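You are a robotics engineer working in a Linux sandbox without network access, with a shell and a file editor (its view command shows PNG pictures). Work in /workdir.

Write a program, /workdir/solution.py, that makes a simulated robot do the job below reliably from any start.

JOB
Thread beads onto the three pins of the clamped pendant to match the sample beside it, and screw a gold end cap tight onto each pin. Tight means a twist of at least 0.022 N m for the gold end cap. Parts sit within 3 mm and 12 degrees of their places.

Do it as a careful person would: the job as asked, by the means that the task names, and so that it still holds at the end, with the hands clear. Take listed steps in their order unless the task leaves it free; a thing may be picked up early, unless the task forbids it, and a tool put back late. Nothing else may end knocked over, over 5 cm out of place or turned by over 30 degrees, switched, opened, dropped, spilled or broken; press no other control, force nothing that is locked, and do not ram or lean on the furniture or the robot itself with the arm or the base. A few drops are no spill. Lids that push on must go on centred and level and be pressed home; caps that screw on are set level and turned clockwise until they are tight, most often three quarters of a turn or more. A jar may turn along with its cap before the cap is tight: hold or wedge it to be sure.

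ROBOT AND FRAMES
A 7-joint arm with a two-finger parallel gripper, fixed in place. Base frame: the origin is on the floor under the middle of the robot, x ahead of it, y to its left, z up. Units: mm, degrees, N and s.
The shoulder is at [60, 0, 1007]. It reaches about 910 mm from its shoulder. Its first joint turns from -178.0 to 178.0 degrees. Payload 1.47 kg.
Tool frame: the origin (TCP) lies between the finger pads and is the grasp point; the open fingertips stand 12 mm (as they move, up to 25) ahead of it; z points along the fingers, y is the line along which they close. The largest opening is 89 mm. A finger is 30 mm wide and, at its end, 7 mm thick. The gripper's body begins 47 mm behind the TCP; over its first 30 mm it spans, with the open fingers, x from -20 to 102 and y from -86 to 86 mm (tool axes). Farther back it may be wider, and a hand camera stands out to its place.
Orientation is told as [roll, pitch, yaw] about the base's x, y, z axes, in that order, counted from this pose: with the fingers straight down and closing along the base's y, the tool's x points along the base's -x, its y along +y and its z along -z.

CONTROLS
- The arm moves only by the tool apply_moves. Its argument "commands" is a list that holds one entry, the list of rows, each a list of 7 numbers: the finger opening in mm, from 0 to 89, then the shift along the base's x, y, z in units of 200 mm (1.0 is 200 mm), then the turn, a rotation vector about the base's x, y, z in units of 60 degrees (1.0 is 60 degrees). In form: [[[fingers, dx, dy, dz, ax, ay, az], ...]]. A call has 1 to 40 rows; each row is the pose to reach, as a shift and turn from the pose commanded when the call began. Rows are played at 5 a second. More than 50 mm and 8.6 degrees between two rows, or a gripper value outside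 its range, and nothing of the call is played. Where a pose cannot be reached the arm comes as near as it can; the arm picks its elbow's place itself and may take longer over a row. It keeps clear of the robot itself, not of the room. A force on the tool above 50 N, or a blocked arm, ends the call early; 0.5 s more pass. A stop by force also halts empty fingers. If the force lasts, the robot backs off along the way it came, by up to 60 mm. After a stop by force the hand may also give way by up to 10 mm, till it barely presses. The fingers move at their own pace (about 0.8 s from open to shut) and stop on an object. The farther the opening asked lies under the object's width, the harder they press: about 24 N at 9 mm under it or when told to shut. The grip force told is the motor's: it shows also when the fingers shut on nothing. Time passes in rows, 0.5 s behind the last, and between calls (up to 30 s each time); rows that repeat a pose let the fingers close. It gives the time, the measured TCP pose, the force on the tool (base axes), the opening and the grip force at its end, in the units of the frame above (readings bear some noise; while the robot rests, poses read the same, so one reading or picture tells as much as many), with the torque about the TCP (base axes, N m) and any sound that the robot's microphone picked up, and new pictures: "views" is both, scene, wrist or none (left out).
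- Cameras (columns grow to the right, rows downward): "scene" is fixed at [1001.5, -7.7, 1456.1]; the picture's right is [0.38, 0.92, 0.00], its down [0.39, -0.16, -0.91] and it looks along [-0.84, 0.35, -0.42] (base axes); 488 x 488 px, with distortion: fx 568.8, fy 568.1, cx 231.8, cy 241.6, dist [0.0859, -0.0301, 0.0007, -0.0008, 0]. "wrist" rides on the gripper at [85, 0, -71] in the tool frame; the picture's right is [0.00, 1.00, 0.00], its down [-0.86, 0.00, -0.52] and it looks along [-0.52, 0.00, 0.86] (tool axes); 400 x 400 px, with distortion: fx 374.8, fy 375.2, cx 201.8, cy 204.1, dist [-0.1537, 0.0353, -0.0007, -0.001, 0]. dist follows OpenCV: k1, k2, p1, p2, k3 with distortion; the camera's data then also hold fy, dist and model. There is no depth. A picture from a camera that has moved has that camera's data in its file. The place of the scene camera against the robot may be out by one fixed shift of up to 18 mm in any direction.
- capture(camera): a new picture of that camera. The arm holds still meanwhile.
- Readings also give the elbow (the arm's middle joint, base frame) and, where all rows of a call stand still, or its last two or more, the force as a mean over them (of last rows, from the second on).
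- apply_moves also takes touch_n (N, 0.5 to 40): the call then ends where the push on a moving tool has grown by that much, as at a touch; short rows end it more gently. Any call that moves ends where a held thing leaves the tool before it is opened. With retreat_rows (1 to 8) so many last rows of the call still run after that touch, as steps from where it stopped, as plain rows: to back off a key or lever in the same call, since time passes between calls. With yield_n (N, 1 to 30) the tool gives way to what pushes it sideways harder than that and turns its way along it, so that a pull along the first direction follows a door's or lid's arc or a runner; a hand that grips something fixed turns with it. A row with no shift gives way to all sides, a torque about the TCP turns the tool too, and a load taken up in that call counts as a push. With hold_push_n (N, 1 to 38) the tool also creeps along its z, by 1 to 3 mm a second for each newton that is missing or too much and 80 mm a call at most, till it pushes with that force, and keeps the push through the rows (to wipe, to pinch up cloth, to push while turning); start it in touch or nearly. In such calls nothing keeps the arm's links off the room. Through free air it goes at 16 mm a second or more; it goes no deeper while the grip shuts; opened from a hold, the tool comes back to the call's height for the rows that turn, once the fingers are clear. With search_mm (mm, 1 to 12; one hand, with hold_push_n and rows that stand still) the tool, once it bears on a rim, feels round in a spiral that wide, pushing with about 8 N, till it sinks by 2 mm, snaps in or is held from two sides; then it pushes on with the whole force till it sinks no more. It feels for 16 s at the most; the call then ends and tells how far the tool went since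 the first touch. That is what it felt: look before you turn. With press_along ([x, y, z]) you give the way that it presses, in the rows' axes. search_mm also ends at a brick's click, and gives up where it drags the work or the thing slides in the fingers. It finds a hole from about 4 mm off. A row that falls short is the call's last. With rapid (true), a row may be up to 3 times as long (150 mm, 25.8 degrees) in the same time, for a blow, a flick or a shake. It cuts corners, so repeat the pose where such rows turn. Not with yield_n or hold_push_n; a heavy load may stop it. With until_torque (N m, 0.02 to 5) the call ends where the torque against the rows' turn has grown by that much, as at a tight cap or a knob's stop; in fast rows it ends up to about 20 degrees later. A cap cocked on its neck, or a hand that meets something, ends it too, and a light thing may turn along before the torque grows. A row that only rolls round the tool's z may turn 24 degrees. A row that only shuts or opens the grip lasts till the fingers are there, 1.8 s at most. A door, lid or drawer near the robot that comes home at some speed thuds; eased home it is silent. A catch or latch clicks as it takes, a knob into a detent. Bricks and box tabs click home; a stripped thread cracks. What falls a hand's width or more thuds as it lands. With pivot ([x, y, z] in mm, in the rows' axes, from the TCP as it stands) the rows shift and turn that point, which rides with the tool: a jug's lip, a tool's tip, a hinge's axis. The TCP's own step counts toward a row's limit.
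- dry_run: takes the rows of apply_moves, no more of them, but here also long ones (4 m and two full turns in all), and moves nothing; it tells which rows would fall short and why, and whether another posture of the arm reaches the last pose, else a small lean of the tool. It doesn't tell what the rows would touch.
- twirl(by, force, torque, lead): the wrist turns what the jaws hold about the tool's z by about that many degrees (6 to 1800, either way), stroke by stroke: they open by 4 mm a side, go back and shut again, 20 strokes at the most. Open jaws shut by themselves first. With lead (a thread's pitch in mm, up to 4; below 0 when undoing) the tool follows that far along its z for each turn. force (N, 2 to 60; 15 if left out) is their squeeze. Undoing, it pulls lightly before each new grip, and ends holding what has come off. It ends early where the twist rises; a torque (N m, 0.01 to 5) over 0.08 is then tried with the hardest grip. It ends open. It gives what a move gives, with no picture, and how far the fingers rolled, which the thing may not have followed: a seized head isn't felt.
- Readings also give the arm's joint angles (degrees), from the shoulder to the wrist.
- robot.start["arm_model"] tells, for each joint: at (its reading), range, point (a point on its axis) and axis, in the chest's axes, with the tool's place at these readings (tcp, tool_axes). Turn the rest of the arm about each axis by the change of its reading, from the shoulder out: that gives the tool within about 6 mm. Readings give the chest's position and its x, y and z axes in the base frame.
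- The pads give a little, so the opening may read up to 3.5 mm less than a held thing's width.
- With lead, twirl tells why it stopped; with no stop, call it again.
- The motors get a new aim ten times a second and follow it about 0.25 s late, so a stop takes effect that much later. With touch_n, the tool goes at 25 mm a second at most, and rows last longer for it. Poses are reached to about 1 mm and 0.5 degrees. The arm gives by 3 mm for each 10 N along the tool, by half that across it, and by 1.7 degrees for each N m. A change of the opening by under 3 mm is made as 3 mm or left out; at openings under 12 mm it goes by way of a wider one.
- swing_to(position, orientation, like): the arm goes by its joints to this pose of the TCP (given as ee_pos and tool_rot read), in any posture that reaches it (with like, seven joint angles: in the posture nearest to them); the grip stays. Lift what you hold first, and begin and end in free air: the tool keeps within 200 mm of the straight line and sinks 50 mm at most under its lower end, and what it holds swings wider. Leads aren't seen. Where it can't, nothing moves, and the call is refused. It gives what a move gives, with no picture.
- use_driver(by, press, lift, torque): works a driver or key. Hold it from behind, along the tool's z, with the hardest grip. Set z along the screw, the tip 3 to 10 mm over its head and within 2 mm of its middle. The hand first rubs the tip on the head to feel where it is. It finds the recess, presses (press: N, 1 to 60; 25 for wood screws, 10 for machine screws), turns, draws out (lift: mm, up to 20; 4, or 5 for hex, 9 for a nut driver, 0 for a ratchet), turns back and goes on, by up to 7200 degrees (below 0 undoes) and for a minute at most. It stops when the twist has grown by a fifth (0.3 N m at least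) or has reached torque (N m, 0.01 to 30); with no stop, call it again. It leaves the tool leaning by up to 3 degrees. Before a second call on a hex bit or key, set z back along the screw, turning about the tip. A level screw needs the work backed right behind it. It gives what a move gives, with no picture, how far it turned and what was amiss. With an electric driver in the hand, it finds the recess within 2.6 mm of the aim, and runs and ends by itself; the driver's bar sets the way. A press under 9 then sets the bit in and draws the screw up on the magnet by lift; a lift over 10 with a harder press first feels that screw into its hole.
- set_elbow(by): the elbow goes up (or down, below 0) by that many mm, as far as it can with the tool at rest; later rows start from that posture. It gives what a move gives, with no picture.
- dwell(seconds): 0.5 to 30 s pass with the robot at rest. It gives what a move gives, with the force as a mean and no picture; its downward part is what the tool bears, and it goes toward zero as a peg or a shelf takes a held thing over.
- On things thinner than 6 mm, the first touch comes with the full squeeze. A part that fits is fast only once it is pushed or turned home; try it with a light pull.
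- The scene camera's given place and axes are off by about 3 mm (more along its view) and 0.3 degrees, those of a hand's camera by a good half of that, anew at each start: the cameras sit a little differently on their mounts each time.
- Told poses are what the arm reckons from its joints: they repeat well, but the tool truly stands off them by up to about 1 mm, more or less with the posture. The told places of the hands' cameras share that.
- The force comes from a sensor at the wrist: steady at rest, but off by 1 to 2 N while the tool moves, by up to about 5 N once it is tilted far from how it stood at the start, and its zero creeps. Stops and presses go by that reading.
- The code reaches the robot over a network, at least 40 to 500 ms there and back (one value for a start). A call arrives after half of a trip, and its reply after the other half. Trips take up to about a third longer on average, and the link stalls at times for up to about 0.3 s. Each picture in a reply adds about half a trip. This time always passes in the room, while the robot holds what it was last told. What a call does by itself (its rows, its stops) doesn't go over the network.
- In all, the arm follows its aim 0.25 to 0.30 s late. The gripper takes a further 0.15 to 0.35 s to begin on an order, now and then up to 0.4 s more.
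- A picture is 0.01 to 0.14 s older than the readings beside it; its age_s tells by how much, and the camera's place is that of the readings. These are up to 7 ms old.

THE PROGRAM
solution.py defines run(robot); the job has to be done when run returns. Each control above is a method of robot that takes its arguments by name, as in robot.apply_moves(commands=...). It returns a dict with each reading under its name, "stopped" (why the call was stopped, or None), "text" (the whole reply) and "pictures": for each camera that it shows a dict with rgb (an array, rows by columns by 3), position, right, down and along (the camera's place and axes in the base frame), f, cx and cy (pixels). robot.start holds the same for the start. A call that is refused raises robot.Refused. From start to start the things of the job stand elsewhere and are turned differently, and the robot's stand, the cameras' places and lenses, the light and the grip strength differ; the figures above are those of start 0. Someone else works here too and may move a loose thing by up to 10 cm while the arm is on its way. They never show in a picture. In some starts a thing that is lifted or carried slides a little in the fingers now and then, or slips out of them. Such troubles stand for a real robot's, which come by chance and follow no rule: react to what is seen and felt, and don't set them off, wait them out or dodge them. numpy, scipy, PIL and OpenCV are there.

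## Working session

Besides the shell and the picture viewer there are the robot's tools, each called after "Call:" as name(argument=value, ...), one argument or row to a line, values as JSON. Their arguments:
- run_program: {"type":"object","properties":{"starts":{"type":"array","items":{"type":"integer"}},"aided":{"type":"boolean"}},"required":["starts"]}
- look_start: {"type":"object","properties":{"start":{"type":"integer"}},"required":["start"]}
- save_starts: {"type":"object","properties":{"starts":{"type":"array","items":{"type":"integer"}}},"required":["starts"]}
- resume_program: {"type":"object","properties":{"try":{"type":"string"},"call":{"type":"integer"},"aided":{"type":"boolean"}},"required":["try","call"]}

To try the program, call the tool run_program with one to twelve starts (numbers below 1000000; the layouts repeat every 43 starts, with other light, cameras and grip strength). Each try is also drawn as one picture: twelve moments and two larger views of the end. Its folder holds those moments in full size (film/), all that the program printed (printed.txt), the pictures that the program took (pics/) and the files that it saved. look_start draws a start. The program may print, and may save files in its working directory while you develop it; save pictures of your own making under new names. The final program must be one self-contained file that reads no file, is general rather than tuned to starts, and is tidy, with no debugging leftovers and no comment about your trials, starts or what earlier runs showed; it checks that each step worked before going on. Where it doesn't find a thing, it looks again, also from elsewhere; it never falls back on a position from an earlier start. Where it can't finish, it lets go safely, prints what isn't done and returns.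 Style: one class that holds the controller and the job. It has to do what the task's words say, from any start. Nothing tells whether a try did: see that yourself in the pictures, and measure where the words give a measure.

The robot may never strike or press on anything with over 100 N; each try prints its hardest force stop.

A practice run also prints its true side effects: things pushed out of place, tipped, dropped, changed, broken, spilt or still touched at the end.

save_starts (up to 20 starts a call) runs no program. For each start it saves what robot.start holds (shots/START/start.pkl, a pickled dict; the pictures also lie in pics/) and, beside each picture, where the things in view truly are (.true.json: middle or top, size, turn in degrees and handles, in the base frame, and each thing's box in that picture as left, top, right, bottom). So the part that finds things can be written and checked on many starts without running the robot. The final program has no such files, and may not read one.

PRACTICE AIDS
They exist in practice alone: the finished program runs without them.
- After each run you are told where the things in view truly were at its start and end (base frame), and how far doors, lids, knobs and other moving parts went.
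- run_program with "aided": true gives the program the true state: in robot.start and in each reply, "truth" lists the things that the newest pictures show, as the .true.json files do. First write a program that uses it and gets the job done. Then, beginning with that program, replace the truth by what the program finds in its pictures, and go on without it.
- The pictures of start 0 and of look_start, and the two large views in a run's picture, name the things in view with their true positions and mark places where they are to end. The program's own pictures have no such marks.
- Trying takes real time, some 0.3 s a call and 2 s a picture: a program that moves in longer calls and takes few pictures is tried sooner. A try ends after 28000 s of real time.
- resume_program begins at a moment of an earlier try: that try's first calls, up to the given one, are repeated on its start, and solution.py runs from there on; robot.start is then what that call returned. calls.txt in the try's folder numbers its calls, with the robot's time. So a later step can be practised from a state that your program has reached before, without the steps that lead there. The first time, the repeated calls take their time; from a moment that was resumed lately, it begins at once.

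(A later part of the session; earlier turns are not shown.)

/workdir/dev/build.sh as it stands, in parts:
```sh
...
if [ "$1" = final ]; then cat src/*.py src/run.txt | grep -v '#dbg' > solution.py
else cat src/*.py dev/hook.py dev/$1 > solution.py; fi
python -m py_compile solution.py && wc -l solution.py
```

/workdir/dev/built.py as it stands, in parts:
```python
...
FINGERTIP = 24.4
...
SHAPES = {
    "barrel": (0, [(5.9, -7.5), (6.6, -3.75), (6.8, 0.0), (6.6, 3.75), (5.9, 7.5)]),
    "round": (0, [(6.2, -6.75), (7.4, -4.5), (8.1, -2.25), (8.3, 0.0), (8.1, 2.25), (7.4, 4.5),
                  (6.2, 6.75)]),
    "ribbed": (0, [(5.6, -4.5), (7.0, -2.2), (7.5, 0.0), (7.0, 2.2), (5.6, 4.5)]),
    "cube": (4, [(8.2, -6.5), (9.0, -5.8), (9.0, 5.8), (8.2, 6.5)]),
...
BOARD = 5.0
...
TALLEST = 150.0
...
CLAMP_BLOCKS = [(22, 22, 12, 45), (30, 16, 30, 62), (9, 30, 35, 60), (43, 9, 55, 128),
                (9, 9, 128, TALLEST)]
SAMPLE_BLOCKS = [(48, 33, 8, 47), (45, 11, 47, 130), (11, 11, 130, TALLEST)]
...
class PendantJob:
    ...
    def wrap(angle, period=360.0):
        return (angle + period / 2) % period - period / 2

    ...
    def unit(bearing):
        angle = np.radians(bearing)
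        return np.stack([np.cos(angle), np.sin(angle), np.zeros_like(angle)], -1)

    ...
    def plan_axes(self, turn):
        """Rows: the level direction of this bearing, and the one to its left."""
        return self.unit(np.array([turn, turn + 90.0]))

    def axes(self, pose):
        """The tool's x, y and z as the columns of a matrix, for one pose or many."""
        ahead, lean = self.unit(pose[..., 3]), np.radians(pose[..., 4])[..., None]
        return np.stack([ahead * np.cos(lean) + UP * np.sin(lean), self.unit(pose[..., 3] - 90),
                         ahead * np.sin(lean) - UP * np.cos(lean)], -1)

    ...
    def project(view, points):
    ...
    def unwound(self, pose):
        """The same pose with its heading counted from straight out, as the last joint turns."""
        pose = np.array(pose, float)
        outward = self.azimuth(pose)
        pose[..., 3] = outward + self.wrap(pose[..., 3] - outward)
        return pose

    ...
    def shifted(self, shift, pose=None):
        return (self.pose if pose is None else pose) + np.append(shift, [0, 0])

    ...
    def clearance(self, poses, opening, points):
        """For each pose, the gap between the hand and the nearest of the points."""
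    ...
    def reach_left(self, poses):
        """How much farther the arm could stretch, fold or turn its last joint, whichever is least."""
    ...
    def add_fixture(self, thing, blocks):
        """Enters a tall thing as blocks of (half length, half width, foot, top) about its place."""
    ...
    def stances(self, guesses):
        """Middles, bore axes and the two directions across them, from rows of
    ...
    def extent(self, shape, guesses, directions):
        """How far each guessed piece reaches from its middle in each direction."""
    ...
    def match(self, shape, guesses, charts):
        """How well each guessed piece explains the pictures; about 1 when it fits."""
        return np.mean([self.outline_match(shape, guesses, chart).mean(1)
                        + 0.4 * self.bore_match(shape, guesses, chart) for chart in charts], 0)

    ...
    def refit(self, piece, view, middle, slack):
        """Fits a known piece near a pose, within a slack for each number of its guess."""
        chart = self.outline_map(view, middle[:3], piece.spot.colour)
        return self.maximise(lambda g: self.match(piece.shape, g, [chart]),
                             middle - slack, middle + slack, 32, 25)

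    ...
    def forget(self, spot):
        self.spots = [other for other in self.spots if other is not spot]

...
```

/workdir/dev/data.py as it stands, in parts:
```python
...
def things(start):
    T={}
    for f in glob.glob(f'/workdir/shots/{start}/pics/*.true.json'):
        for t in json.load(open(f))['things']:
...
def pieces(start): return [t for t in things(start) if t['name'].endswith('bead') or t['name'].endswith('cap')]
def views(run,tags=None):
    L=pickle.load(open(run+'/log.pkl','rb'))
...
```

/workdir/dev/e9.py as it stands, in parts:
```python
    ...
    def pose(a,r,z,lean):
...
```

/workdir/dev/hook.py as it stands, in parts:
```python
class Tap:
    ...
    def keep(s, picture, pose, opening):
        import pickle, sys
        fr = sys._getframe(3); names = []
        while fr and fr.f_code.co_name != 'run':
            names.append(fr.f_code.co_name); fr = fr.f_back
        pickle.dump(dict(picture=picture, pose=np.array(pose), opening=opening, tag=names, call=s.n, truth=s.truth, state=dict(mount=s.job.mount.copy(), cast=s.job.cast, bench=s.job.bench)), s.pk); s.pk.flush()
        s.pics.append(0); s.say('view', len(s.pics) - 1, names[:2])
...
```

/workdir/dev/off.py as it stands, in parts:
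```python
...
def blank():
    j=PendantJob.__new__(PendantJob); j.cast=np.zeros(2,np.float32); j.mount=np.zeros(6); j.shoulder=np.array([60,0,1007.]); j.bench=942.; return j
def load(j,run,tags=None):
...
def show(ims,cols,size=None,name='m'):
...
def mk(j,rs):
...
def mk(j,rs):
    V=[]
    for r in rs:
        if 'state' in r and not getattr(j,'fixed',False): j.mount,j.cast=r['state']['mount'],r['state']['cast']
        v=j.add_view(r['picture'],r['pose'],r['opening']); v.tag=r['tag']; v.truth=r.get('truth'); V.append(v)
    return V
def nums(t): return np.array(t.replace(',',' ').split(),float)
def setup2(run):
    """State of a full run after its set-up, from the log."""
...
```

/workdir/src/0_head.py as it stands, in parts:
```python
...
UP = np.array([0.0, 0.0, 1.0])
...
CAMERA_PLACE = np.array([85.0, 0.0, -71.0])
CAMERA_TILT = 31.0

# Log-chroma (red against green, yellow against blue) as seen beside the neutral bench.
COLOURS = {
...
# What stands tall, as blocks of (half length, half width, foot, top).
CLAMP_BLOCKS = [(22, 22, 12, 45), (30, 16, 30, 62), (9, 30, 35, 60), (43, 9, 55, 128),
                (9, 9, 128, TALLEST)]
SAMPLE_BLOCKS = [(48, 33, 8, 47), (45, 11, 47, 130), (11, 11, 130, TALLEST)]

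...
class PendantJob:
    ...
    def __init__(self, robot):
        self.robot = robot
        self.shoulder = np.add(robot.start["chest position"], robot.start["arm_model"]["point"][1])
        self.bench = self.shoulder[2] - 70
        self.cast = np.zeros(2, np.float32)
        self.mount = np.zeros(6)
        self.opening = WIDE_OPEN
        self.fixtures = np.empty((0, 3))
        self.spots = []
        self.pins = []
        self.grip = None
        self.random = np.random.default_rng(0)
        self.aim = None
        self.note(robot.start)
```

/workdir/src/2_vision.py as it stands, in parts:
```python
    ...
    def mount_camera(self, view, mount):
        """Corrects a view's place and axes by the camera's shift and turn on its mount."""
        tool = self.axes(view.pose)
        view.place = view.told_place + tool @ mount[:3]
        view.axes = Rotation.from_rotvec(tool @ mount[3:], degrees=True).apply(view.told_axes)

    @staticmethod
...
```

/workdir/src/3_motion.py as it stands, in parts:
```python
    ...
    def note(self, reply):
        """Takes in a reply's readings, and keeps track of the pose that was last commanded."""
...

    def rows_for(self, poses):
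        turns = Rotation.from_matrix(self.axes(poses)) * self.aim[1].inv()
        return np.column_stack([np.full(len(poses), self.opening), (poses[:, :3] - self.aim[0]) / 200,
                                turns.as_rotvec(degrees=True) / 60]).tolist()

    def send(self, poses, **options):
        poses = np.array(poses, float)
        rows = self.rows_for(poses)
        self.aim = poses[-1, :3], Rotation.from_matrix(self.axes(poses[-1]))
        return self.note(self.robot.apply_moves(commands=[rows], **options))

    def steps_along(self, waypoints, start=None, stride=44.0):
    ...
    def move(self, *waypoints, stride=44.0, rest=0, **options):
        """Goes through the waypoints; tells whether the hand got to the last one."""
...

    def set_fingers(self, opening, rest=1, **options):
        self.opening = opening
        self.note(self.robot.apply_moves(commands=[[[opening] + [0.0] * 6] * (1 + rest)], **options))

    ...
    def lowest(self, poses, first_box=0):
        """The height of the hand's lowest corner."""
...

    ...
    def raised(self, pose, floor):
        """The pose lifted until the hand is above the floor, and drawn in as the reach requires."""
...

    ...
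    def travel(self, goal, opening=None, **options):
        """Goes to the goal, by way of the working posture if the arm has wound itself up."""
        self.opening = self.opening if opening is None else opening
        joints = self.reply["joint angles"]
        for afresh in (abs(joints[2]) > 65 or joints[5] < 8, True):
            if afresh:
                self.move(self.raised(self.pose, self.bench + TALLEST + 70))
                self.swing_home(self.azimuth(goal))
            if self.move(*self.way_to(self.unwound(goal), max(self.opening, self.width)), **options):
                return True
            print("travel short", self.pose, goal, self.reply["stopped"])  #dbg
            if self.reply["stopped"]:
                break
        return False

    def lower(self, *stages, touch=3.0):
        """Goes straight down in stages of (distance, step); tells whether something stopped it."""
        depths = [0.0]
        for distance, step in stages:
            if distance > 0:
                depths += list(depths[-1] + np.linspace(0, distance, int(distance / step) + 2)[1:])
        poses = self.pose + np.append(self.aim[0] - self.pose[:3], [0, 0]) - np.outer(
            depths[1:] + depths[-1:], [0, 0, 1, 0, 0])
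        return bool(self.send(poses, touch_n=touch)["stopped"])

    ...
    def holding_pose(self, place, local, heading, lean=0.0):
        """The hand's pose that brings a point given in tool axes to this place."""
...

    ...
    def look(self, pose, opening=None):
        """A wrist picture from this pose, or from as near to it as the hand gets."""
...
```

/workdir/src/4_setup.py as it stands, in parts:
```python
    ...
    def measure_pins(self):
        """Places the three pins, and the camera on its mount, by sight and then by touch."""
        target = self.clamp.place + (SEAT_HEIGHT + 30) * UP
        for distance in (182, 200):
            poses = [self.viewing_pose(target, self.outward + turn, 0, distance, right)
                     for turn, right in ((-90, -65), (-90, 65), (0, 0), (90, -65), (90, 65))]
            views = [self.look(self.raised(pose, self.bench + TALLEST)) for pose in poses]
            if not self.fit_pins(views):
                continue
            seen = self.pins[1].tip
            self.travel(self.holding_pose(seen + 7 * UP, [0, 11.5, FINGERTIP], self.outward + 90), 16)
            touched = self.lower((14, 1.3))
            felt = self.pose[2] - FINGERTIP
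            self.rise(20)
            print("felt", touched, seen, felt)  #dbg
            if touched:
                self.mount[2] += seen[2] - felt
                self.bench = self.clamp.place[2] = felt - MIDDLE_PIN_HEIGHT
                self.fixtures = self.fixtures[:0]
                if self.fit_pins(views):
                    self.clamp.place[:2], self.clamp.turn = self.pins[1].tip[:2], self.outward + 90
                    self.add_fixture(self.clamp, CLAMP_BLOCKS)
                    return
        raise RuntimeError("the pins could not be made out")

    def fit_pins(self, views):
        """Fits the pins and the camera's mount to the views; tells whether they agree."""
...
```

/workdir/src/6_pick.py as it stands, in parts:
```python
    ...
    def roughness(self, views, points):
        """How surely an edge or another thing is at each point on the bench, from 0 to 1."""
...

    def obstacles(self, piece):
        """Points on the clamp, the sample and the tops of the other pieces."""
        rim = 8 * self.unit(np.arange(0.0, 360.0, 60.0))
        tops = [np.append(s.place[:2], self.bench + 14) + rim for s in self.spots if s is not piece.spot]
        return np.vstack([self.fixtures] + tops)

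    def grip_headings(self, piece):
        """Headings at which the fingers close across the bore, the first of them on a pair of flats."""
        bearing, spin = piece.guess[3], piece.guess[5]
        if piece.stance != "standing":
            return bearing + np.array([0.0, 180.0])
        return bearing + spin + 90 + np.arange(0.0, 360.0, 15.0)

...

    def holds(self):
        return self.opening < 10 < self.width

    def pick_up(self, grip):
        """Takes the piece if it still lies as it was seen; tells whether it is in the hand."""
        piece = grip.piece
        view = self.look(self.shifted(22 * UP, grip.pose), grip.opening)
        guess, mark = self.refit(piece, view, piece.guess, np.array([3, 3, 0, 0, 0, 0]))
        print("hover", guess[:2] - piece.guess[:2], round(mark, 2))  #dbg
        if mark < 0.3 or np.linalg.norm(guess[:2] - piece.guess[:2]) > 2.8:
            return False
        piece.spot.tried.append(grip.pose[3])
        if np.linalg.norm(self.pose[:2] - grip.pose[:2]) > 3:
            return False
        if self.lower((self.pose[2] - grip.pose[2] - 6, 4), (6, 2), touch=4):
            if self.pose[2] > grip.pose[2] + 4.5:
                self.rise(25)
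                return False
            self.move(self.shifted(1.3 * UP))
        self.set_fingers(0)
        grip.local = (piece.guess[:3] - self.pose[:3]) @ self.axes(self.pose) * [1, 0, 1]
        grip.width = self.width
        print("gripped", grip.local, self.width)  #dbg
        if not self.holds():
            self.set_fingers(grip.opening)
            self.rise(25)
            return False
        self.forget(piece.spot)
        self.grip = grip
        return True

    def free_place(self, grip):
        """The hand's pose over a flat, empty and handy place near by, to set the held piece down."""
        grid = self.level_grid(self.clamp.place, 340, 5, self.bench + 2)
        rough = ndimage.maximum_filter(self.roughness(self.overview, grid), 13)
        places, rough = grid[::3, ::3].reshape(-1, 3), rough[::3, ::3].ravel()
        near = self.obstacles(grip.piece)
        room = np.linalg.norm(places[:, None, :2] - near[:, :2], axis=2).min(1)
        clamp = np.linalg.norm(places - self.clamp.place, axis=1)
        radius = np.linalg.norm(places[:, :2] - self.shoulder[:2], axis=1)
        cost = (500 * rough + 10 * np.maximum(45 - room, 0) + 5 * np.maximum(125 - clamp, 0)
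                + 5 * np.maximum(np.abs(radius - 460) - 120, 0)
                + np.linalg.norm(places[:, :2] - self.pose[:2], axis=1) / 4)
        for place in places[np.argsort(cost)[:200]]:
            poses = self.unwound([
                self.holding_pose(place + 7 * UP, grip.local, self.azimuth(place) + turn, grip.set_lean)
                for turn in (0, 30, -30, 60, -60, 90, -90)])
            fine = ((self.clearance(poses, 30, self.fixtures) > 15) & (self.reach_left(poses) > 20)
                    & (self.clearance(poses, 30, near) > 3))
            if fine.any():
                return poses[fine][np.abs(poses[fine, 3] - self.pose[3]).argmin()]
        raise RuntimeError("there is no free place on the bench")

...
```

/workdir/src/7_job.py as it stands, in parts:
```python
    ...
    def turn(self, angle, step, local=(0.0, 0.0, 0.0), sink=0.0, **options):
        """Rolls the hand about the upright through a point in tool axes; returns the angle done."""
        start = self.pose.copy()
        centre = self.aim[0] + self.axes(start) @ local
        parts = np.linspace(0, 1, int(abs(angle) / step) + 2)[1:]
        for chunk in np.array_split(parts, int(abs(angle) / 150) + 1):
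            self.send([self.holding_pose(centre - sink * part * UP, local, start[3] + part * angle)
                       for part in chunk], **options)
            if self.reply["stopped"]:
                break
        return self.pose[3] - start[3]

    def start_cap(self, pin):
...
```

```bash
cd /workdir; python - <<'E'
def sub(p, pairs):
    s=open(p).read()
    for a,b in pairs:
        assert s.count(a)==1,(p,a,s.count(a))
        s=s.replace(a,b)
    open(p,'w').write(s)
sub('src/0_head.py',[("        self.mount = np.zeros(6)\n","        self.mount = np.zeros(6)\n        self.bias = np.zeros(6)\n")])
sub('src/2_vision.py',[('''        """Corrects a view's place and axes by the camera's shift and turn on its mount."""
        tool = self.axes(view.pose)
        view.place = view.told_place + tool @ mount[:3]
        view.axes = Rotation.from_rotvec(tool @ mount[3:], degrees=True).apply(view.told_axes)
''','''        """Corrects a view's place and axes by the bias, and by the camera's set on its mount."""
        tool = self.axes(view.pose)
        view.place = view.told_place + self.bias[:3] + tool @ mount[:3]
        turn = Rotation.from_rotvec(self.bias[3:] + tool @ mount[3:], degrees=True)
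        view.axes = turn.apply(view.told_axes)

    def measure_bias(self, views):
        """The error in the camera's told pose that does not turn with the hand, from opposed views."""
        gaps = []
        for view in views:
            up, right, along = self.axes(view.pose - [0, 0, 0, 0, CAMERA_TILT]).T
            turn = Rotation.from_matrix(np.array([right, -up, along]).T @ view.told_axes)
            place = view.pose[:3] + self.axes(view.pose) @ CAMERA_PLACE
            gaps.append([*(place - view.told_place), *turn.as_rotvec(degrees=True)])
        self.bias = np.mean(gaps, 0)
        print("bias", self.bias, np.std(gaps, 0))  #dbg
''')])
sub('src/4_setup.py',[('''            if not self.fit_pins(views):
                continue
''','''            self.measure_bias(views[:2] + views[3:])
            if not self.fit_pins(views):
                continue
''')])
sub('src/3_motion.py',[('''        rows = self.rows_for(poses)
        self.aim = poses[-1, :3], Rotation.from_matrix(self.axes(poses[-1]))
        return self.note(self.robot.apply_moves(commands=[rows], **options))
''','''        reply = self.robot.apply_moves(commands=[self.rows_for(poses)], **options)
        self.aim_at(poses[-1])
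        return self.note(reply)
'''),('''    def rows_for(self, poses):
''','''    def aim_at(self, pose):
        self.aim = pose[:3], Rotation.from_matrix(self.axes(pose))

    def rows_for(self, poses):
'''),('''        self.aim = None
        self.note(self.robot.swing_to(
            position=pose[:3].tolist(), like=[float(azimuth), -20.0, 0.0, 90.0, 0.0, 80.0, 0.0],
            orientation=[0.0, CAMERA_TILT, float(self.wrap(azimuth - 180))]))
''','''        for _ in range(2):
            try:
                reply = self.robot.swing_to(
                    position=pose[:3].tolist(), like=[float(azimuth), -20.0, 0.0, 90.0, 0.0, 80.0, 0.0],
                    orientation=[0.0, CAMERA_TILT, float(self.wrap(azimuth - 180))])
                self.aim_at(pose)
                self.note(reply)
                return
            except self.robot.Refused:
                print("swing refused")  #dbg
                self.note(self.robot.set_elbow(by=200))
                self.move(self.raised(self.pose, self.lowest(pose)), pose)
'''),('''        for afresh in (abs(joints[2]) > 65 or joints[5] < 8, True):
''','''        for afresh in (abs(joints[2]) > (50 if self.grip is None else 85) or joints[5] < 8, True):
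''')])
sub('src/7_job.py',[('''        start = self.pose.copy()
        centre = self.aim[0] + self.axes(start) @ local
        parts = np.linspace(0, 1, int(abs(angle) / step) + 2)[1:]
        for chunk in np.array_split(parts, int(abs(angle) / 150) + 1):
            self.send([self.holding_pose(centre - sink * part * UP, local, start[3] + part * angle)
                       for part in chunk], **options)
            if self.reply["stopped"]:
                break
        return self.pose[3] - start[3]
''','''        start = planned = self.pose * [1, 1, 1, 1, 0]
        centre = start[:3] + self.axes(start) @ local
        parts = np.linspace(0, 1, int(abs(angle) / step) + 2)[1:]
        for chunk in np.array_split(parts, int(abs(angle) / 150) + 1):
            poses = [self.holding_pose(centre - sink * part * UP, local, start[3] + part * angle)
                     for part in chunk]
            self.aim_at(planned)
            planned = poses[-1]
            if self.send(poses, **options)["stopped"]:
                break
        return start[3] - self.pose[3]
'''),('''"""Rolls the hand about the upright through a point in tool axes; returns the angle done."""''','''"""Rolls the hand about the upright through a point in tool axes; tells how far clockwise."""''')])
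sub('dev/hook.py',[("state=dict(mount=s.job.mount.copy(),","state=dict(bias=s.job.bias.copy(), mount=s.job.mount.copy(),")])
sub('dev/off.py',[("j.mount=np.zeros(6);","j.mount=np.zeros(6); j.bias=np.zeros(6);"),("j.mount,j.cast=r['state']['mount'],r['state']['cast']","j.mount,j.cast,j.bias=r['state']['mount'],r['state']['cast'],r['state'].get('bias',j.bias)")])
E
cd dev; cat > t26.py <<'E'
from off import *
for run in sys.argv[1:]:
    j=setup2(run); j.fixed=True; V=mk(j,[r for r in j.rs if 'measure_pins' in r['tag']]); j.measure_bias(V[:2]+V[3:])
    j.mount[2]=0; j.fit_pins(V); print([p.tip for p in j.pins], j.bench+140)
E
python t26.py 019_start{0,2,5,40} | grep -v tips; cat data.py; cat t20.py | head -40
```

```text
bias [ 1.87 -1.23 -0.45 -0.05  0.05 -0.05] [0.13 0.09 0.15 0.1  0.12 0.02]
pins [ 293.64  287.82 1008.9   269.73  311.88 1008.9   245.77  335.79 1008.9 ] [ 0.28  1.31 -0.   -0.03  0.01 -0.03] 0.045270726107787596
[array([ 293.64,  287.82, 1059.4 ]), array([ 269.73,  311.88, 1081.15]), array([ 245.77,  335.79, 1060.15])] 1079.3999999999999
bias [-2.03 -0.09 -0.52 -0.1  -0.04 -0.09] [0.09 0.18 0.07 0.12 0.08 0.02]
pins [ 258.59  323.92 1009.4   234.65  347.86 1009.4   210.62  371.93 1009.4 ] [-1.68  0.35 -0.   -0.01 -0.04  0.12] 0.054982675113834034
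[array([ 258.59,  323.92, 1057.65]), array([ 234.65,  347.86, 1079.9 ]), array([ 210.62,  371.93, 1058.65])] 1079.8999999999999
bias [ 2.11 -0.45 -0.57 -0.01  0.07  0.08] [0.21 0.07 0.15 0.09 0.13 0.03]
pins [ 258.29  394.45 1009.3   234.33  418.34 1009.3   210.37  442.38 1009.3 ] [ 0.19 -0.17  0.    0.    0.01  0.12] 0.02299861294097738
[array([ 258.29,  394.45, 1059.05]), array([ 234.33,  418.34, 1080.8 ]), array([ 210.37,  442.38, 1059.55])] 1079.8
bias [ 0.16 -1.88 -0.4   0.02  0.1   0.02] [0.07 0.13 0.04 0.16 0.11 0.01]
pins [ 411.72   44.67 1009.    411.82   78.64 1009.    412.1   112.6  1009.  ] [-1.98  1.76  0.   -0.04 -0.04  0.19] 0.05475168943549136
[array([ 411.72,   44.67, 1063.  ]), array([ 411.82,   78.64, 1083.75]), array([ 412.1,  112.6, 1062.5])] 1079.5
import pickle, json, glob, numpy as np, cv2, sys
sys.path.insert(0,'/workdir/dev')
from cam import *
def things(start):
    T={}
    for f in glob.glob(f'/workdir/shots/{start}/pics/*.true.json'):
        for t in json.load(open(f))['things']:
            T[(t['name'],tuple(t['centre']) if 'centre' in t else 0)]=t
    return [t for t in T.values() if 'centre' in t]
def pieces(start): return [t for t in things(start) if t['name'].endswith('bead') or t['name'].endswith('cap')]
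def views(run,tags=None):
    L=pickle.load(open(run+'/log.pkl','rb'))
    return [(tag,Cam(d['pictures']['wrist'])) for tag,d in L if d.get('pictures') and 'wrist' in d['pictures'] and (tags is None or tag in tags)]
import off; off.GW=0.6; off.SL=0.8
from off import *
from scipy.optimize import minimize
import pickle
outer=[('barrel',7.5),('cube',21.7),('round',35.3)]; middle=[('ribbed',4.5),('hexagonal',15.3),('round',28.3),('barrel',42.8),('cube',57)]
D={}
for run in ('017_start0','017_start2','017_start5','017_start40'):
    j=setup2(run); j.pins=[SimpleNamespace(tip=np.append(f[:2],j.bench+h)) for f,h in zip(j.feet,(118.3,140,118.3))]
    V=mk(j,[r for r in j.rs if 'side_views' in r['tag']][:2])
    with quiet(): j.place_sample(V)
    for a,st in zip(PIN_PLACES,(outer,middle,outer)):
        for sh,h in st:
            c=j.model.place+a*j.unit(j.model.turn)+(70+h)*UP; half=SHAPES[sh][1][-1][1]
            ch=[j.outline_map(v,c-(half-3)*UP) for v in V]
            for k in ch:
                shown=k.rays[:,2]/k.rays[:,2].max()<np.sin(np.arctan((2*half-6)/7)); k.weights=shown/shown.sum()
            D.setdefault(sh,[]).append((np.array([*c,j.model.turn,0,120 if sh=='hexagonal' else 90]),ch))
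pickle.dump(D,open('/tmp/sample.pkl','wb'))
def lathe(R,e,h,p,n=7):
    z=np.linspace(-1,1,n); return [(R-(R-e)*abs(t)**p,t*h) for t in z]
P={'round':(lambda q,h:(0,lathe(q[0],q[1],h,2)),[7.9,5.2],6.75),'barrel':(lambda q,h:(0,lathe(q[0],q[1],h,2)),[7,5.7],7.5),
 'ribbed':(lambda q,h:(0,lathe(q[0],q[1],h,2,5)),[7.6,6],4.5),'cube':(lambda q,h:(4,lathe(q[0],q[1],h,4,5)),[9,9],6.5),'hexagonal':(lambda q,h:(6,lathe(q[0],q[1],h,4,5)),[9,9.],6)}
ims=[]
for sh,(mkp,q0,h) in P.items():
    res=[]
    for g,ch in D[sh]:
        def f(x):
            SHAPES[sh]=mkp(x[4:],h); return -j.match(sh,(g+[*x[:3],0,0,x[3]*5])[None],ch,0)[0]+0.02*(x[0]**2+x[1]**2)
        x0=np.r_[0,0,0,0,q0]; r=min((minimize(f,x0+d,method='Nelder-Mead',options=dict(initial_simplex=np.vstack([x0+d,x0+d+0.5*np.eye(len(x0))]),maxfev=700)) for d in (0*x0,np.array([0,0,1,0,0,0]))),key=lambda r:r.fun)
        res.append([*r.x,-r.fun]); f(r.x)
        if len(res)<=4:
          for c in ch:
            mid=c.middle; view=c.view; s=375/np.linalg.norm(mid-view.place); cc=j.project(view,mid); k=200/(28*s)
            M=np.array([[-k,0,100+k*cc[0]],[0,-k,100+k*cc[1]]]); im=cv2.warpAffine(view.rgb,M,(200,200),flags=cv2.INTER_CUBIC); im=(255*np.clip(im/np.percentile(im,97),0,1)**0.7).astype(np.uint8)
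            Pp=mid+c.rays*j.outline_radii(sh,(g+[*r.x[:3],0,0,r.x[3]*5])[None],c)[0][:,None]
            for p in (j.project(view,Pp)@M[:,:2].T+M[:,2])[c.weights>0]: cv2.circle(im,(int(p[0]*8),int(p[1]*8)),6,(0,255,0),-1,cv2.LINE_AA,3)
            ims.append(im)
    print(sh,len(res),np.median(res,0),np.std(res,0))
show(ims,8)
```

```bash
cd /workdir; python - <<'E'
p='src/6_pick.py'; s=open(p).read()
a=s.index("    def grip_headings(self, piece):"); b=s.index("    def holds(self):")
s=s[:a]+'''    def grip_options(self, piece):
        """Hand poses round a piece, and which of them close on the corners of its sides."""
        bearing, spin, sides = piece.guess[3], piece.guess[5], SHAPES[piece.shape][0]
        if piece.stance == "standing":
            bearing, turns = bearing + spin + 90, np.arange(0.0, 360.0, 15.0)
        else:
            turns, sides = np.arange(0.0, 360.0, 90.0), 0
        turn, lean, ahead = (v.ravel() for v in np.meshgrid(
            turns, [0, -7, -12, -20, -30, 10, 20, 30, 40], np.arange(-10.5, 10.6, 1.5)))
        heading = bearing + turn
        poses = np.column_stack([piece.guess[:3] + ahead[:, None] * self.unit(heading), heading, lean])
        poses[:, :3] -= FINGERTIP * self.axes(poses)[..., 2]
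        gap = {"standing": np.where(lean == 0, 2.0, 1.0), "lying": 1.0, "leaning": BOARD + 1.0}
        poses[:, 2] += piece.ground + gap[piece.stance] - self.lowest(poses)
        return self.unwound(poses), (turn * sides % 360 > 0)

    def plan_grip(self, piece):
        """The best grip: one from which the piece can be threaded, else one to stand it up or shift it."""
        middle, axis = (v[0] for v in self.stances(piece.guess[None])[:2])
        standing, cap = piece.stance == "standing", piece.shape == "cap"
        poses, askew = self.grip_options(piece)
        tools, lean = self.axes(poses), poses[:, 4]
        local, bore = np.einsum("nij,ni->nj", tools, middle - poses[:, :3]), axis @ tools
        endwise = np.abs(bore[:, 1]) > 0.2
        upright_lean = self.wrap(np.degrees(np.arctan2(bore[:, 0], -bore[:, 2])) - 15, 360 if cap else 180) + 15
        upright_lean = np.where(endwise, lean, upright_lean)
        set_lean = np.clip(upright_lean, -20, 50)
        set_poses = poses * [0, 0, 0, 1, 0] + np.outer(set_lean, [0, 0, 0, 0, 1])
        fall = (np.sum(self.axes(set_poses)[:, 2] * local, 1) - self.lowest(set_poses)
                - np.where(standing | endwise, middle[2] - piece.ground, 8.5))
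        off_middle = np.abs(local[:, 0])
        direct = standing & (lean == 0) & (off_middle < (3.1 if cap else 6.1)) & ~askew
        opening = 2 * self.extent(piece.shape, piece.guess[None], tools[:, :, 1])[0] + 9

        cost = np.where(direct, 2 * off_middle, 100 + np.abs(lean) / 2 + off_middle)
        cost += 8 * np.maximum(np.abs(upright_lean - set_lean) - 20, 0) + 25 * np.maximum(fall, 0)
        cost += 60 * askew + 220 * endwise + 40 * np.maximum(off_middle - 11, 0)
        cost += 60 * np.maximum(local[:, 2] - FINGERTIP + (-0.5 if SHAPES[piece.shape][0] else 2.0), 0)
        cost += 30 * np.maximum(5 - np.minimum(self.reach_left(poses),
                                               self.reach_left(self.shifted(25 * UP, poses))), 0)
        cost += 30 * np.maximum(self.bench + 24 - self.lowest(poses, 2), 0)
        cost += np.abs(poses[:, 3] - self.pose[3]) / 30
        cost += sum(70 * (np.abs(self.wrap(poses[:, 3] - tried, 180)) < 25) for tried in piece.spot.tried)
        cost += 80 * self.rough_under(piece, poses, opening)

        others = self.other_pieces(piece)
        near = self.fixtures[np.linalg.norm(self.fixtures[:, :2] - middle[:2], axis=1) < 220]
        best, least = None, 900.0
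        for k in np.argsort(cost):
            if cost[k] > least:
                break
            descent = poses[k] + np.outer(np.arange(0, TALLEST, 15), [0, 0, 1, 0, 0])
            room = self.clearance(descent, opening[k], near).min()
            total = (cost[k] + 20 * max(8 - room, 0)
                     + 25 * max(6 - self.clearance(descent[:1], opening[k], others)[0], 0))
            if room > 0 and total < least:
                best, least, best_room = k, total, room
        if best is None:
            raise RuntimeError(f"the {piece.spot.colour} {piece.shape} piece cannot be gripped")
        print("grip", poses[best], local[best], direct[best], round(upright_lean[best]), "end" * int(endwise[best]), round(least), "room", round(best_room, 1), round(self.rough_under(piece, poses[[best]], opening[[best]])[0], 2))  #dbg
        return SimpleNamespace(piece=piece, pose=poses[best], opening=opening[best], local=local[best],
                               direct=direct[best], set_lean=set_lean[best])

'''+s[b:]
a=s.index("    def obstacles(self, piece):"); b=s.index("    def grip_options(")
s=s[:a]+'''    def rough_under(self, piece, poses, openings):
        """How surely the open fingertips would come down on an edge or on another thing."""
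        x, y = (v.ravel() for v in np.meshgrid(np.arange(-16.0, 17.0, 2.0), np.linspace(-1, 1, 21)))
        tips = np.stack(np.broadcast_arrays(x, y * (openings[:, None] / 2 + 8), FINGERTIP), -1)
        under = poses[:, None, :3] + tips @ self.axes(poses).transpose(0, 2, 1)
        under[..., 2] = piece.ground
        beside = np.linalg.norm(under - piece.guess[:3], axis=2) > 15
        return np.sort(self.roughness(piece.views, under) * beside, 1)[:, -12:].mean(1)

    def other_pieces(self, piece):
        """Points on the tops of the other pieces."""
        rim = 8 * self.unit(np.arange(0.0, 360.0, 60.0))
        tops = [np.append(s.place[:2], self.bench + 14) + rim for s in self.spots if s is not piece.spot]
        return np.reshape(tops, (-1, 3))

'''+s[b:]
s=s.replace("        near = self.obstacles(grip.piece)\n","        near = np.vstack([self.fixtures, self.other_pieces(grip.piece)])\n")
s=s.replace("        if np.linalg.norm(self.pose[:2] - grip.pose[:2]) > 3:\n","        if np.linalg.norm(self.pose[:3] - grip.pose[:3] - 22 * UP) > 3:\n")
s=s.replace("best, least, best_room = k, total, room","best, least = k, total\n                best_room = room  #dbg")
open(p,'w').write(s)
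E
cd dev; python - <<'E'
from data import *
for s in (2,5): 
    for t in things(s):
        if not t['name'].endswith(('bead','cap')): print(s,{k:v for k,v in t.items() if k!='box'})
print(pieces(2)[5]); print([t for t in pieces(0) if t['tilt']>5])
E
ls /workdir/shots | wc -l; cat t21.py t22.py | head -60
```

```text
2 {'name': 'flocked bead board', 'centre': [124.0, 425.0, 942.0], 'size': [150.0, 150.0, 5.0], 'yaw': -40.0, 'tilt': 0, 'foot_top_z': [940.0, 945.0]}
5 {'name': 'flocked bead board', 'centre': [348.0, 316.0, 942.0], 'size': [150.0, 150.0, 5.0], 'yaw': -47.0, 'tilt': 0, 'foot_top_z': [940.0, 945.0]}
{'name': 'pink round bead', 'centre': [207.0, 391.0, 947.0], 'size': [15.0, 15.0, 14.0], 'yaw': -134.0, 'tilt': 90, 'foot_top_z': [937.0, 957.0], 'box': [263, 320, 273, 330]}
[{'name': 'purple hexagonal bead', 'centre': [412.0, 138.0, 949.0], 'size': [16.0, 18.0, 12.0], 'yaw': 162.0, 'tilt': 25, 'foot_top_z': [939.0, 959.0], 'box': [166, 384, 180, 399]}]
46
import off; off.GW=0.6; off.SL=0.8
from off import *
from scipy.optimize import minimize
import pickle
D=pickle.load(open('/tmp/sample.pkl','rb')); j=blank()
def tensor(v,sig=0.8,g0=0.02,w=5):
    im=np.log(v.rgb+12); gx,gy=(ndimage.gaussian_filter(im,(sig,sig,0),order=o) for o in ((0,1,0),(1,0,0)))
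    T=np.dstack([(gx*gx).sum(2),(gx*gy).sum(2),(gy*gy).sum(2)]); m=T[...,0]+T[...,2]
    return T/(ndimage.maximum_filter(m,w)+g0**2)[...,None]
def score(sh,G,charts):
    tot=0
    for c in charts:
        P=c.middle+c.rays*j.outline_radii(sh,G,c)[...,None]; px=j.project(c.view,P)
        t=np.roll(px,-1,1)-np.roll(px,1,1); t/=np.linalg.norm(t,axis=2,keepdims=True)
        T=j.sample(c.view,c.view.T,P)[0]; nx,ny=-t[...,1],t[...,0]
        along=T[...,0]*nx*nx+2*T[...,1]*nx*ny+T[...,2]*ny*ny; al=T[...,0]+T[...,2]
        half=SHAPES[sh][1][-1][1]; shown=c.rays[:,2]/c.rays[:,2].max()<np.sin(np.arctan((2*half-6)/7))
        tot+=(along-K*(al-along))@(shown/shown.sum())
    return tot/len(charts)
K=2
for sh in D:
    for g,ch in D[sh]:
        for c in ch:
            if not hasattr(c.view,'T'): c.view.T=tensor(c.view)
def lathe(R,e,h,p,n=7):
    z=np.linspace(-1,1,n); return [(R-(R-e)*abs(t)**p,t*h) for t in z]
P={'round':(lambda q,h:(0,lathe(q[0],q[1],h,2)),[8.2,6.2],6.75),'barrel':(lambda q,h:(0,lathe(q[0],q[1],h,2)),[7,5.9],7.5),
 'ribbed':(lambda q,h:(0,lathe(q[0],q[1],h,2,5)),[7.6,6],4.5),'cube':(lambda q,h:(4,lathe(q[0],q[1],h,4,5)),[9,9],6.5),'hexagonal':(lambda q,h:(6,lathe(q[0],q[1],h,4,5)),[9,9.],6)}
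for sh,(mkp,q0,h) in P.items():
    res=[]
    for g,ch in D[sh]:
        def f(x):
            SHAPES[sh]=mkp(x[4:],h); return -score(sh,(g+[*x[:3],0,0,x[3]*5])[None],ch)[0]+0.02*(x[0]**2+x[1]**2)
        x0=np.r_[0,0,1.2,0,q0]; r=minimize(f,x0,method='Nelder-Mead',options=dict(initial_simplex=np.vstack([x0,x0+0.4*np.eye(len(x0))]),maxfev=500))
        res.append([*r.x,-r.fun])
    print(sh,len(res),np.median(res,0),np.std(res,0)); SHAPES[sh]=mkp(np.median(res,0)[4:6],h)
for K in (1,2,4):
  print('K',K)
  for sh in D:
    R=[];sp=[]
    for g,ch in D[sh]:
        m={}
        for s2 in P:
            sides=SHAPES[s2][0]; mid=g+[0,0,1.3-SHAPES[sh][1][-1][1]+SHAPES[s2][1][-1][1],0,0,0]; sl=np.array([1,1,1.2,0,0,180/sides if sides else 0])
            gg,m[s2]=j.maximise(lambda G:score(s2,G,ch),mid-sl,mid+sl,32,25)
            if s2==sh: sp.append(gg[5]-g[5])
        R.append([m[sh]]+[m[sh]-m[k] for k in P])
    print(f'{sh:10}',np.min(R,0),np.mean(R,0),np.round(np.abs(sp).max()))
import off; off.EW=0.5; off.RW=0.7
from off import *
from scipy.optimize import minimize
import pickle
D=pickle.load(open('/tmp/pairs.pkl','rb')); j=blank()
def lathe(R,e,h,p,n=7):
    z=np.linspace(-1,1,n); return [(R-(R-e)*abs(t)**p,t*h) for t in z]
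P={'round':(lambda q,h:(0,lathe(q[0],q[1],h,2)),[8.2,6.2],6.75),'barrel':(lambda q,h:(0,lathe(q[0],q[1],h,2)),[7,5.9],7.5),
 'ribbed':(lambda q,h:(0,lathe(q[0],q[1],h,2,5)),[7.6,6],4.5),'cube':(lambda q,h:(4,lathe(q[0],q[0],q[1],4,2)),[9,6.5],6.5),'hexagonal':(lambda q,h:(6,lathe(q[0],q[0],q[1],4,2)),[9,6.],6)}
for sh,(mkp,q0,h) in P.items():
    res=[]
    for run,spot,V,s2,tr,bench in D:
```

```bash
cd /workdir/dev; cat > t27.py <<'E'
from off import *
for run in sys.argv[1:]:
    j=setup2(run); print(run)
    m=re.findall(r'# placed \[(.*?)\] (\S+)',j.log)[-1]; j.model.place=nums(m[0]); j.model.turn=float(m[1]); j.fixtures=j.fixtures[:0]; j.add_fixture(j.clamp,CLAMP_BLOCKS); j.add_fixture(j.model,SAMPLE_BLOCKS)
    L=[l for l in j.log.split('\n') if l.startswith('# ')]
    for k,l in enumerate(L):
        if l.startswith('# grip '):
            m=re.match(r'# inspect (\w+) \[(.*?)\] (\w+) (\w+) \[(.*?)\] (\S+)',L[k-1]); ks=[int(x.split()[2]) for x in L[k-3:k-1]]
            if 'True' in l and os.environ.get('ALL') is None: continue
            V=mk(j,[j.rs[i] for i in ks]); j.pose=V[-1].pose
            p=SimpleNamespace(shape=m[3],stance=m[4],guess=nums(m[5]),ground=j.bench+float(m[6]),views=V,spot=SimpleNamespace(colour=m[1],tried=[]))
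            print(m[1],m[3],m[4],l); t=time.time()
            try: j.plan_grip(p)
            except RuntimeError as e: print(e)
            print('    ',round(time.time()-t,1))
E
python t27.py 019_start{0,2,5,40}
```

```text
019_start0
pink barrel standing # grip [321.18 229.09 973.   -45.   -20.  ] [ 2.35 -0.   22.09] False -20 147 0.42
grip [322.94 223.28 971.89 -60.   -12.  ] [-6.58 -0.   22.3 ] False -12  148 room 8.4 0.42
     0.6
pink barrel standing # grip [331.7  356.13 967.49  45.   -12.  ] [-5.1   0.   22.03] False -12 139 0.33
grip [331.7  356.13 967.49  45.   -12.  ] [-5.11  0.   22.02] False -12  138 room 12.3 0.33
     0.2
purple hexagonal leaning # grip [405.96 142.6  974.16 130.14 -30.  ] [ 8.86  0.   24.75] False -55 333 1.0
grip [406.51 141.95 973.56 130.14 -20.  ] [ 5.03 -0.   25.06] False -45  325 room 4.3 1.0
     0.1
019_start2
pink barrel standing # grip [240.1  457.08 967.15  45.    -7.  ] [-6.52 -0.   20.49] False -7 131 0.23
grip [235.31 456.54 966.5   75.     0.  ] [-6.   -0.   18.89] True 0  122 room 5.0 0.59
     0.2
teal cube standing # grip [206.03 237.97 968.42  70.63  20.  ] [ 1.54 -0.   24.57] False 20 172 0.16
grip [205.54 236.56 968.46  70.63  20.  ] [ 2.93 -0.   25.12] False 20  165 room 6.7 0.1
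     0.3
pink round lying # grip [199.35 400.31 967.94 138.02 -20.  ] [-4.97 -0.   23.9 ] False 70 599 0.88
grip [194.26 404.89 968.53 138.02 -30.  ] [-6.39  0.   28.34] False 60  849 room 0.7 0.5
     0.2
pink round lying # grip [200.5  399.44 968.03 136.97 -20.  ] [-3.56 -0.   23.39] False 70 664 1.0
grip [195.5  404.12 968.63 136.97 -30.  ] [-5.08  0.   27.6 ] False 60  812 room 0.1 0.5
     0.2
019_start5
pink barrel standing # grip [256.68 364.03 969.04 -75.   -20.  ] [ 2.35  0.   22.09] False -20 521 1.0
grip [255.3  357.   969.63 -90.   -30.  ] [ 0.51 -0.   25.28] False -30  662 room 0.8 0.97
     1.0
teal cube standing # grip [205.76 329.57 969.37  77.56  40.  ] [-6.11  0.   24.68] False 40 163 0.43
grip [205.75 329.57 969.33  77.56  40.  ] [-6.09  0.   24.66] False 40  163 room 11.5 0.41
     0.3
019_start40
purple hexagonal standing # grip [ 421.94 -183.11  969.42   67.84  -20.  ] [-1.36  0.   25.04] False -20 539 1.0
grip [ 423.96 -178.15  970.03   67.84  -30.  ] [-1.33  0.   28.1 ] False -30  657 room 0.9 0.96
     1.0
pale cube lying # grip [489.16 232.13 968.91 -21.41 -20.  ] [-2.9   0.   25.21] False 70 181 0.5
grip [489.16 232.14 968.96 -21.41 -20.  ] [-2.88 -0.   25.25] False 70  183 room 40.1 0.5
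     0.0
gold cap lying # grip [ 418.43 -105.21  971.37    3.49   -7.  ] [-9.32  0.   22.35] False 83 234 0.17
grip [ 418.43 -105.21  971.35    3.49   -7.  ] [-9.32  0.   22.33] False 83  235 room 9.1 0.17
     0.0
```

```bash
cd /workdir/dev; cat > t28.py <<'E'
from off import *
def draw(j,v,thing,blocks,half=130,size=520,disc=None):
    c=j.project(v,thing.place+60*UP); k=size/(2*half); M=np.array([[-k,0,size/2+k*c[0]],[0,-k,size/2+k*c[1]]])
    im=cv2.warpAffine(v.rgb,M,(size,size),flags=cv2.INTER_CUBIC); im=(255*np.clip(im/np.percentile(im,97),0,1)**0.5).astype(np.uint8)
    f=lambda P:(j.project(v,P)@M[:,:2].T+M[:,2]).astype(np.int32)
    for (l,w,a,b),col in zip(blocks,[(255,0,0),(0,255,0),(0,128,255),(255,255,0),(255,0,255),(0,255,255)]):
        Q=np.array([(l,w),(l,-w),(-l,-w),(-l,w)])@j.plan_axes(thing.turn)+thing.place
        cv2.polylines(im,[f(Q+a*UP),f(Q+b*UP)]+[f(np.array([q+a*UP,q+b*UP])) for q in Q],True,col,1,cv2.LINE_AA)
    if disc: cv2.polylines(im,[f(thing.place+disc[0]*j.unit(np.arange(0,360,10.))+z*UP) for z in (0,disc[1])],True,(255,255,255),1,cv2.LINE_AA)
    return im
j=setup2('019_start2'); m=re.findall(r'# placed \[(.*?)\] (\S+)',j.log)[-1]; j.model.place=nums(m[0]); j.model.turn=float(m[1])
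V=mk(j,[r for r in j.rs if 'measure_pins' in r['tag']]); S=mk(j,[r for r in j.rs if 'side_views' in r['tag']])
show([draw(j,V[k],j.clamp,CLAMP_BLOCKS,disc=(41,10)) for k in (0,2,3)]+[draw(j,S[k],j.model,SAMPLE_BLOCKS,half=170) for k in (0,1,4)],3)
E
python t28.py
```

```text
(no output)
```

View /workdir/view/m.png

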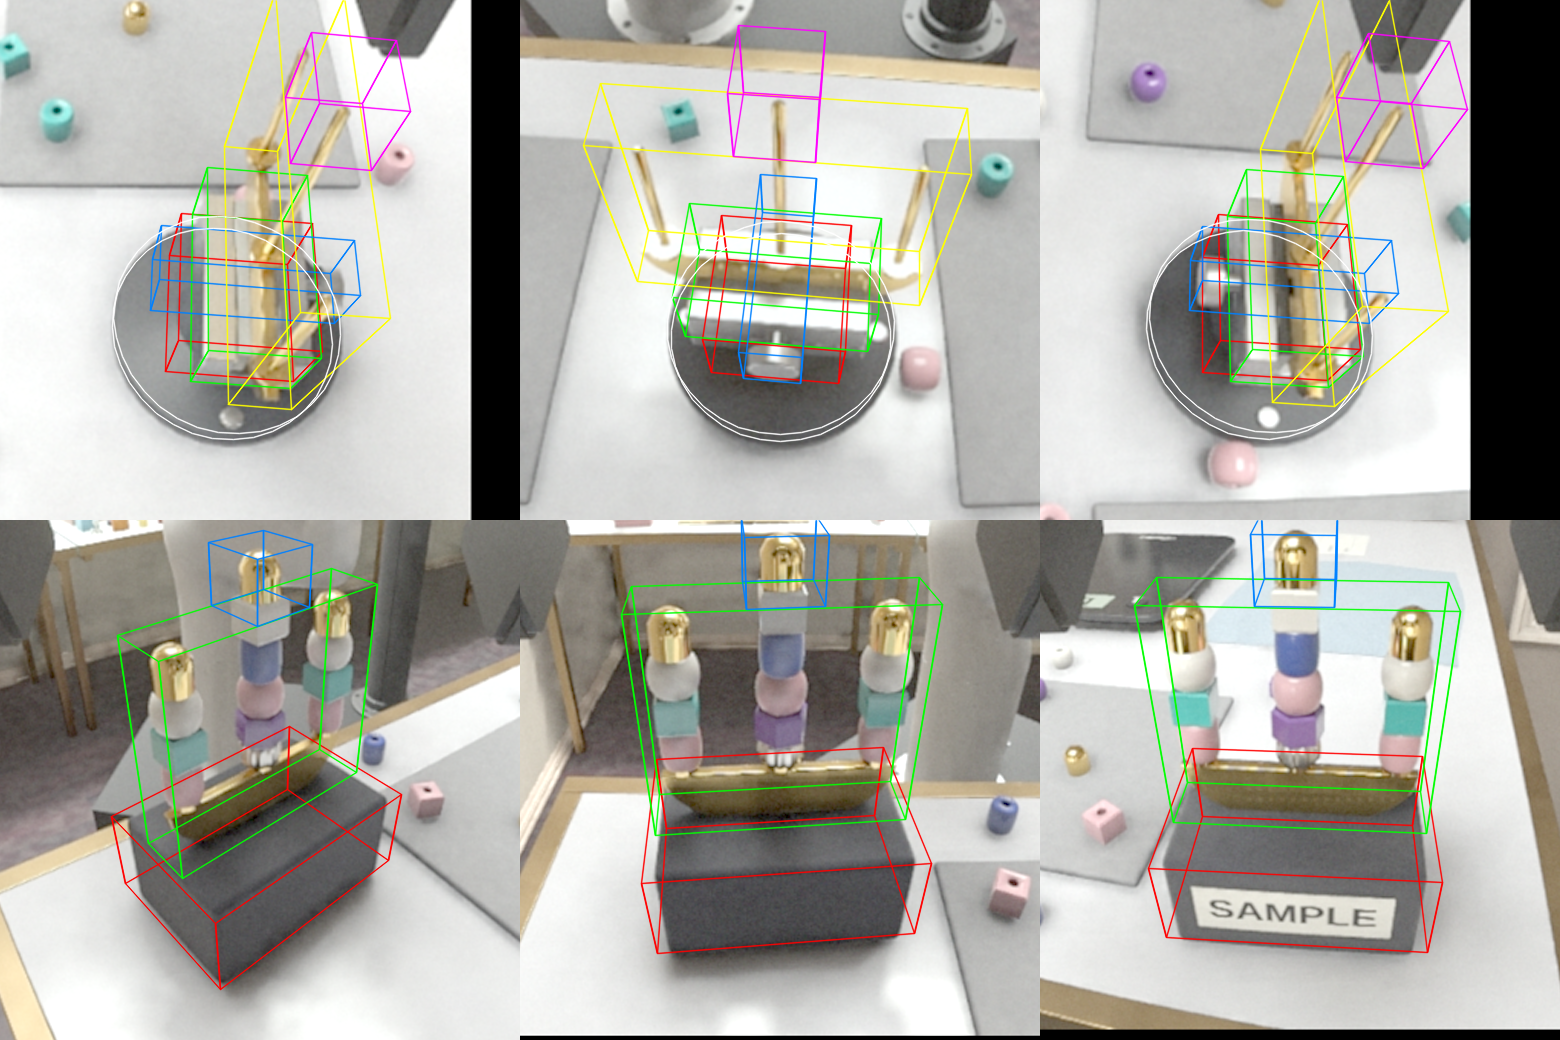

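```bash
cd /workdir; cat > dev/ed.py <<'E'
def sub(p, pairs):
    p='/workdir/'+p; s=open(p).read()
    for a,b in pairs:
        assert s.count(a)==1,(p,a,s.count(a))
        s=s.replace(a,b)
    open(p,'w').write(s)
def cut(p,a,b,new):
    p='/workdir/'+p; s=open(p).read(); i=s.index(a); k=s.index(b,i) if b else len(s)
    open(p,'w').write(s[:i]+new+s[k:])
E
cd dev; python - <<'E'
from ed import *
sub('src/0_head.py',[("SAMPLE_BLOCKS = [(48, 33, 8, 47), (45, 11, 47, 130), (11, 11, 130, TALLEST)]","SAMPLE_BLOCKS = [(46, 31, 8, 46), (43, 9, 46, 128), (9, 9, 128, TALLEST)]"),
 ("CLAMP_BLOCKS = [(22, 22, 12, 45), (30, 16, 30, 62), (9, 30, 35, 60), (43, 9, 55, 128),\n                (9, 9, 128, TALLEST)]",
  "CLAMP_BLOCKS = [(38, 12, 6, 8), (33, 22, 6, 8), (23, 32, 6, 8), (12, 38, 6, 8), (20, 20, 8, 45),\n                (30, 16, 30, 62), (9, 30, 35, 60), (43, 8, 55, 128), (9, 9, 128, TALLEST)]")])
sub('src/3_motion.py',[('''    def set_fingers(''','''    def withdrawn(self, pose, distance):
        """The pose drawn back along the fingers by one distance or several."""
        return pose - np.multiply.outer(distance, np.append(self.axes(pose)[:, 2], [0, 0]))

    def set_fingers('''),
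('''    def lower(self, *stages, touch=3.0):
        """Goes straight down in stages of (distance, step); tells whether something stopped it."""
''','''    def lower(self, *stages, touch=3.0, along=-UP):
        """Goes straight on in stages of (distance, step); tells whether something stopped it."""
'''),
('''        poses = self.pose + np.append(self.aim[0] - self.pose[:3], [0, 0]) - np.outer(
            depths[1:] + depths[-1:], [0, 0, 1, 0, 0])
''','''        poses = np.append(self.aim[0], self.pose[3:]) + np.outer(depths[1:] + depths[-1:], [*along, 0, 0])
''')])
sub('src/6_pick.py',[('''            descent = poses[k] + np.outer(np.arange(0, TALLEST, 15), [0, 0, 1, 0, 0])
            room = self.clearance(descent, opening[k], near).min()
''','''            room = self.clearance(self.withdrawn(poses[k], np.arange(0, 130, 12)), opening[k], near).min()
'''),
('''        return SimpleNamespace(piece=piece, pose=poses[best], opening=opening[best], local=local[best],
                               direct=direct[best], set_lean=set_lean[best])
''','''        for entry in self.withdrawn(poses[best], np.arange(HOVER, 130, 15)):
            above = entry + np.outer(np.arange(0, TALLEST, 12), [0, 0, 1, 0, 0])
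            if not lean[best] or self.clearance(above, opening[best], near).min() > 8:
                break
        print("entry", entry)  #dbg
        return SimpleNamespace(piece=piece, pose=poses[best], entry=entry, opening=opening[best],
                               local=local[best], direct=direct[best], set_lean=set_lean[best])
''')])
cut('src/6_pick.py','    def pick_up(self, grip):','    def free_place(','''    def pick_up(self, grip):
        """Takes the piece if it still lies as it was seen; tells whether it is in the hand."""
        hover = self.withdrawn(grip.pose, HOVER)
        view = self.look(grip.entry, grip.opening, then=[hover])
        if np.linalg.norm(self.pose[:3] - hover[:3]) > 3:
            grip.piece.spot.tried.append(grip.pose[3])
        elif self.lies_still(grip.piece, view):
            self.close_on(grip)
        self.move(self.withdrawn(self.pose, max(np.dot(grip.entry[:3] - self.pose[:3], -self.axes(hover)[:, 2]), 2)))
        return self.grip is not None

    def lies_still(self, piece, view):
        guess, mark = self.refit(piece, view, piece.guess, np.array([3, 3, 0, 0, 0, 0]))
        print("hover", guess[:2] - piece.guess[:2], round(mark, 2))  #dbg
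        return mark > 0.3 and np.linalg.norm(guess[:2] - piece.guess[:2]) < 2.8

    def close_on(self, grip):
        """Lowers the open fingers round the piece and shuts them; opens again if it is not caught."""
        piece, along = grip.piece, self.axes(grip.pose)[:, 2]
        piece.spot.tried.append(grip.pose[3])
        if self.lower(((grip.pose[:3] - self.pose[:3]) @ along - 6, 4), (6, 2), touch=4, along=along):
            if self.pose[2] > grip.pose[2] + 4.5:
                return
            self.move(self.shifted(1.3 * UP))
        self.set_fingers(0)
        grip.local = (piece.guess[:3] - self.pose[:3]) @ self.axes(self.pose) * [1, 0, 1]
        grip.width = self.width  #dbg
        print("gripped", grip.local, self.width)  #dbg
        if self.holds():
            self.forget(piece.spot)
            self.grip = grip
        else:
            self.set_fingers(grip.opening)

''')
sub('src/0_head.py',[("CAMERA_TILT = 31.0\n","CAMERA_TILT = 31.0\nHOVER = 22.0\n")])
E
grep -n "def travel" -A16 ../src/3_motion.py
```

```text
159:    def travel(self, goal, opening=None, **options):
160-        """Goes to the goal, by way of the working posture if the arm has wound itself up."""
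161-        self.opening = self.opening if opening is None else opening
162-        joints = self.reply["joint angles"]
163-        for afresh in (abs(joints[2]) > (50 if self.grip is None else 85) or joints[5] < 8, True):
164-            if afresh:
165-                self.move(self.raised(self.pose, self.bench + TALLEST + 70))
166-                self.swing_home(self.azimuth(goal))
167-            if self.move(*self.way_to(self.unwound(goal), max(self.opening, self.width)), **options):
168-                return True
169-            print("travel short", self.pose, goal, self.reply["stopped"])  #dbg
170-            if self.reply["stopped"]:
171-                break
172-        return False
173-
174-    def lower(self, *stages, touch=3.0, along=-UP):
175-        """Goes straight on in stages of (distance, step); tells whether something stopped it."""
```

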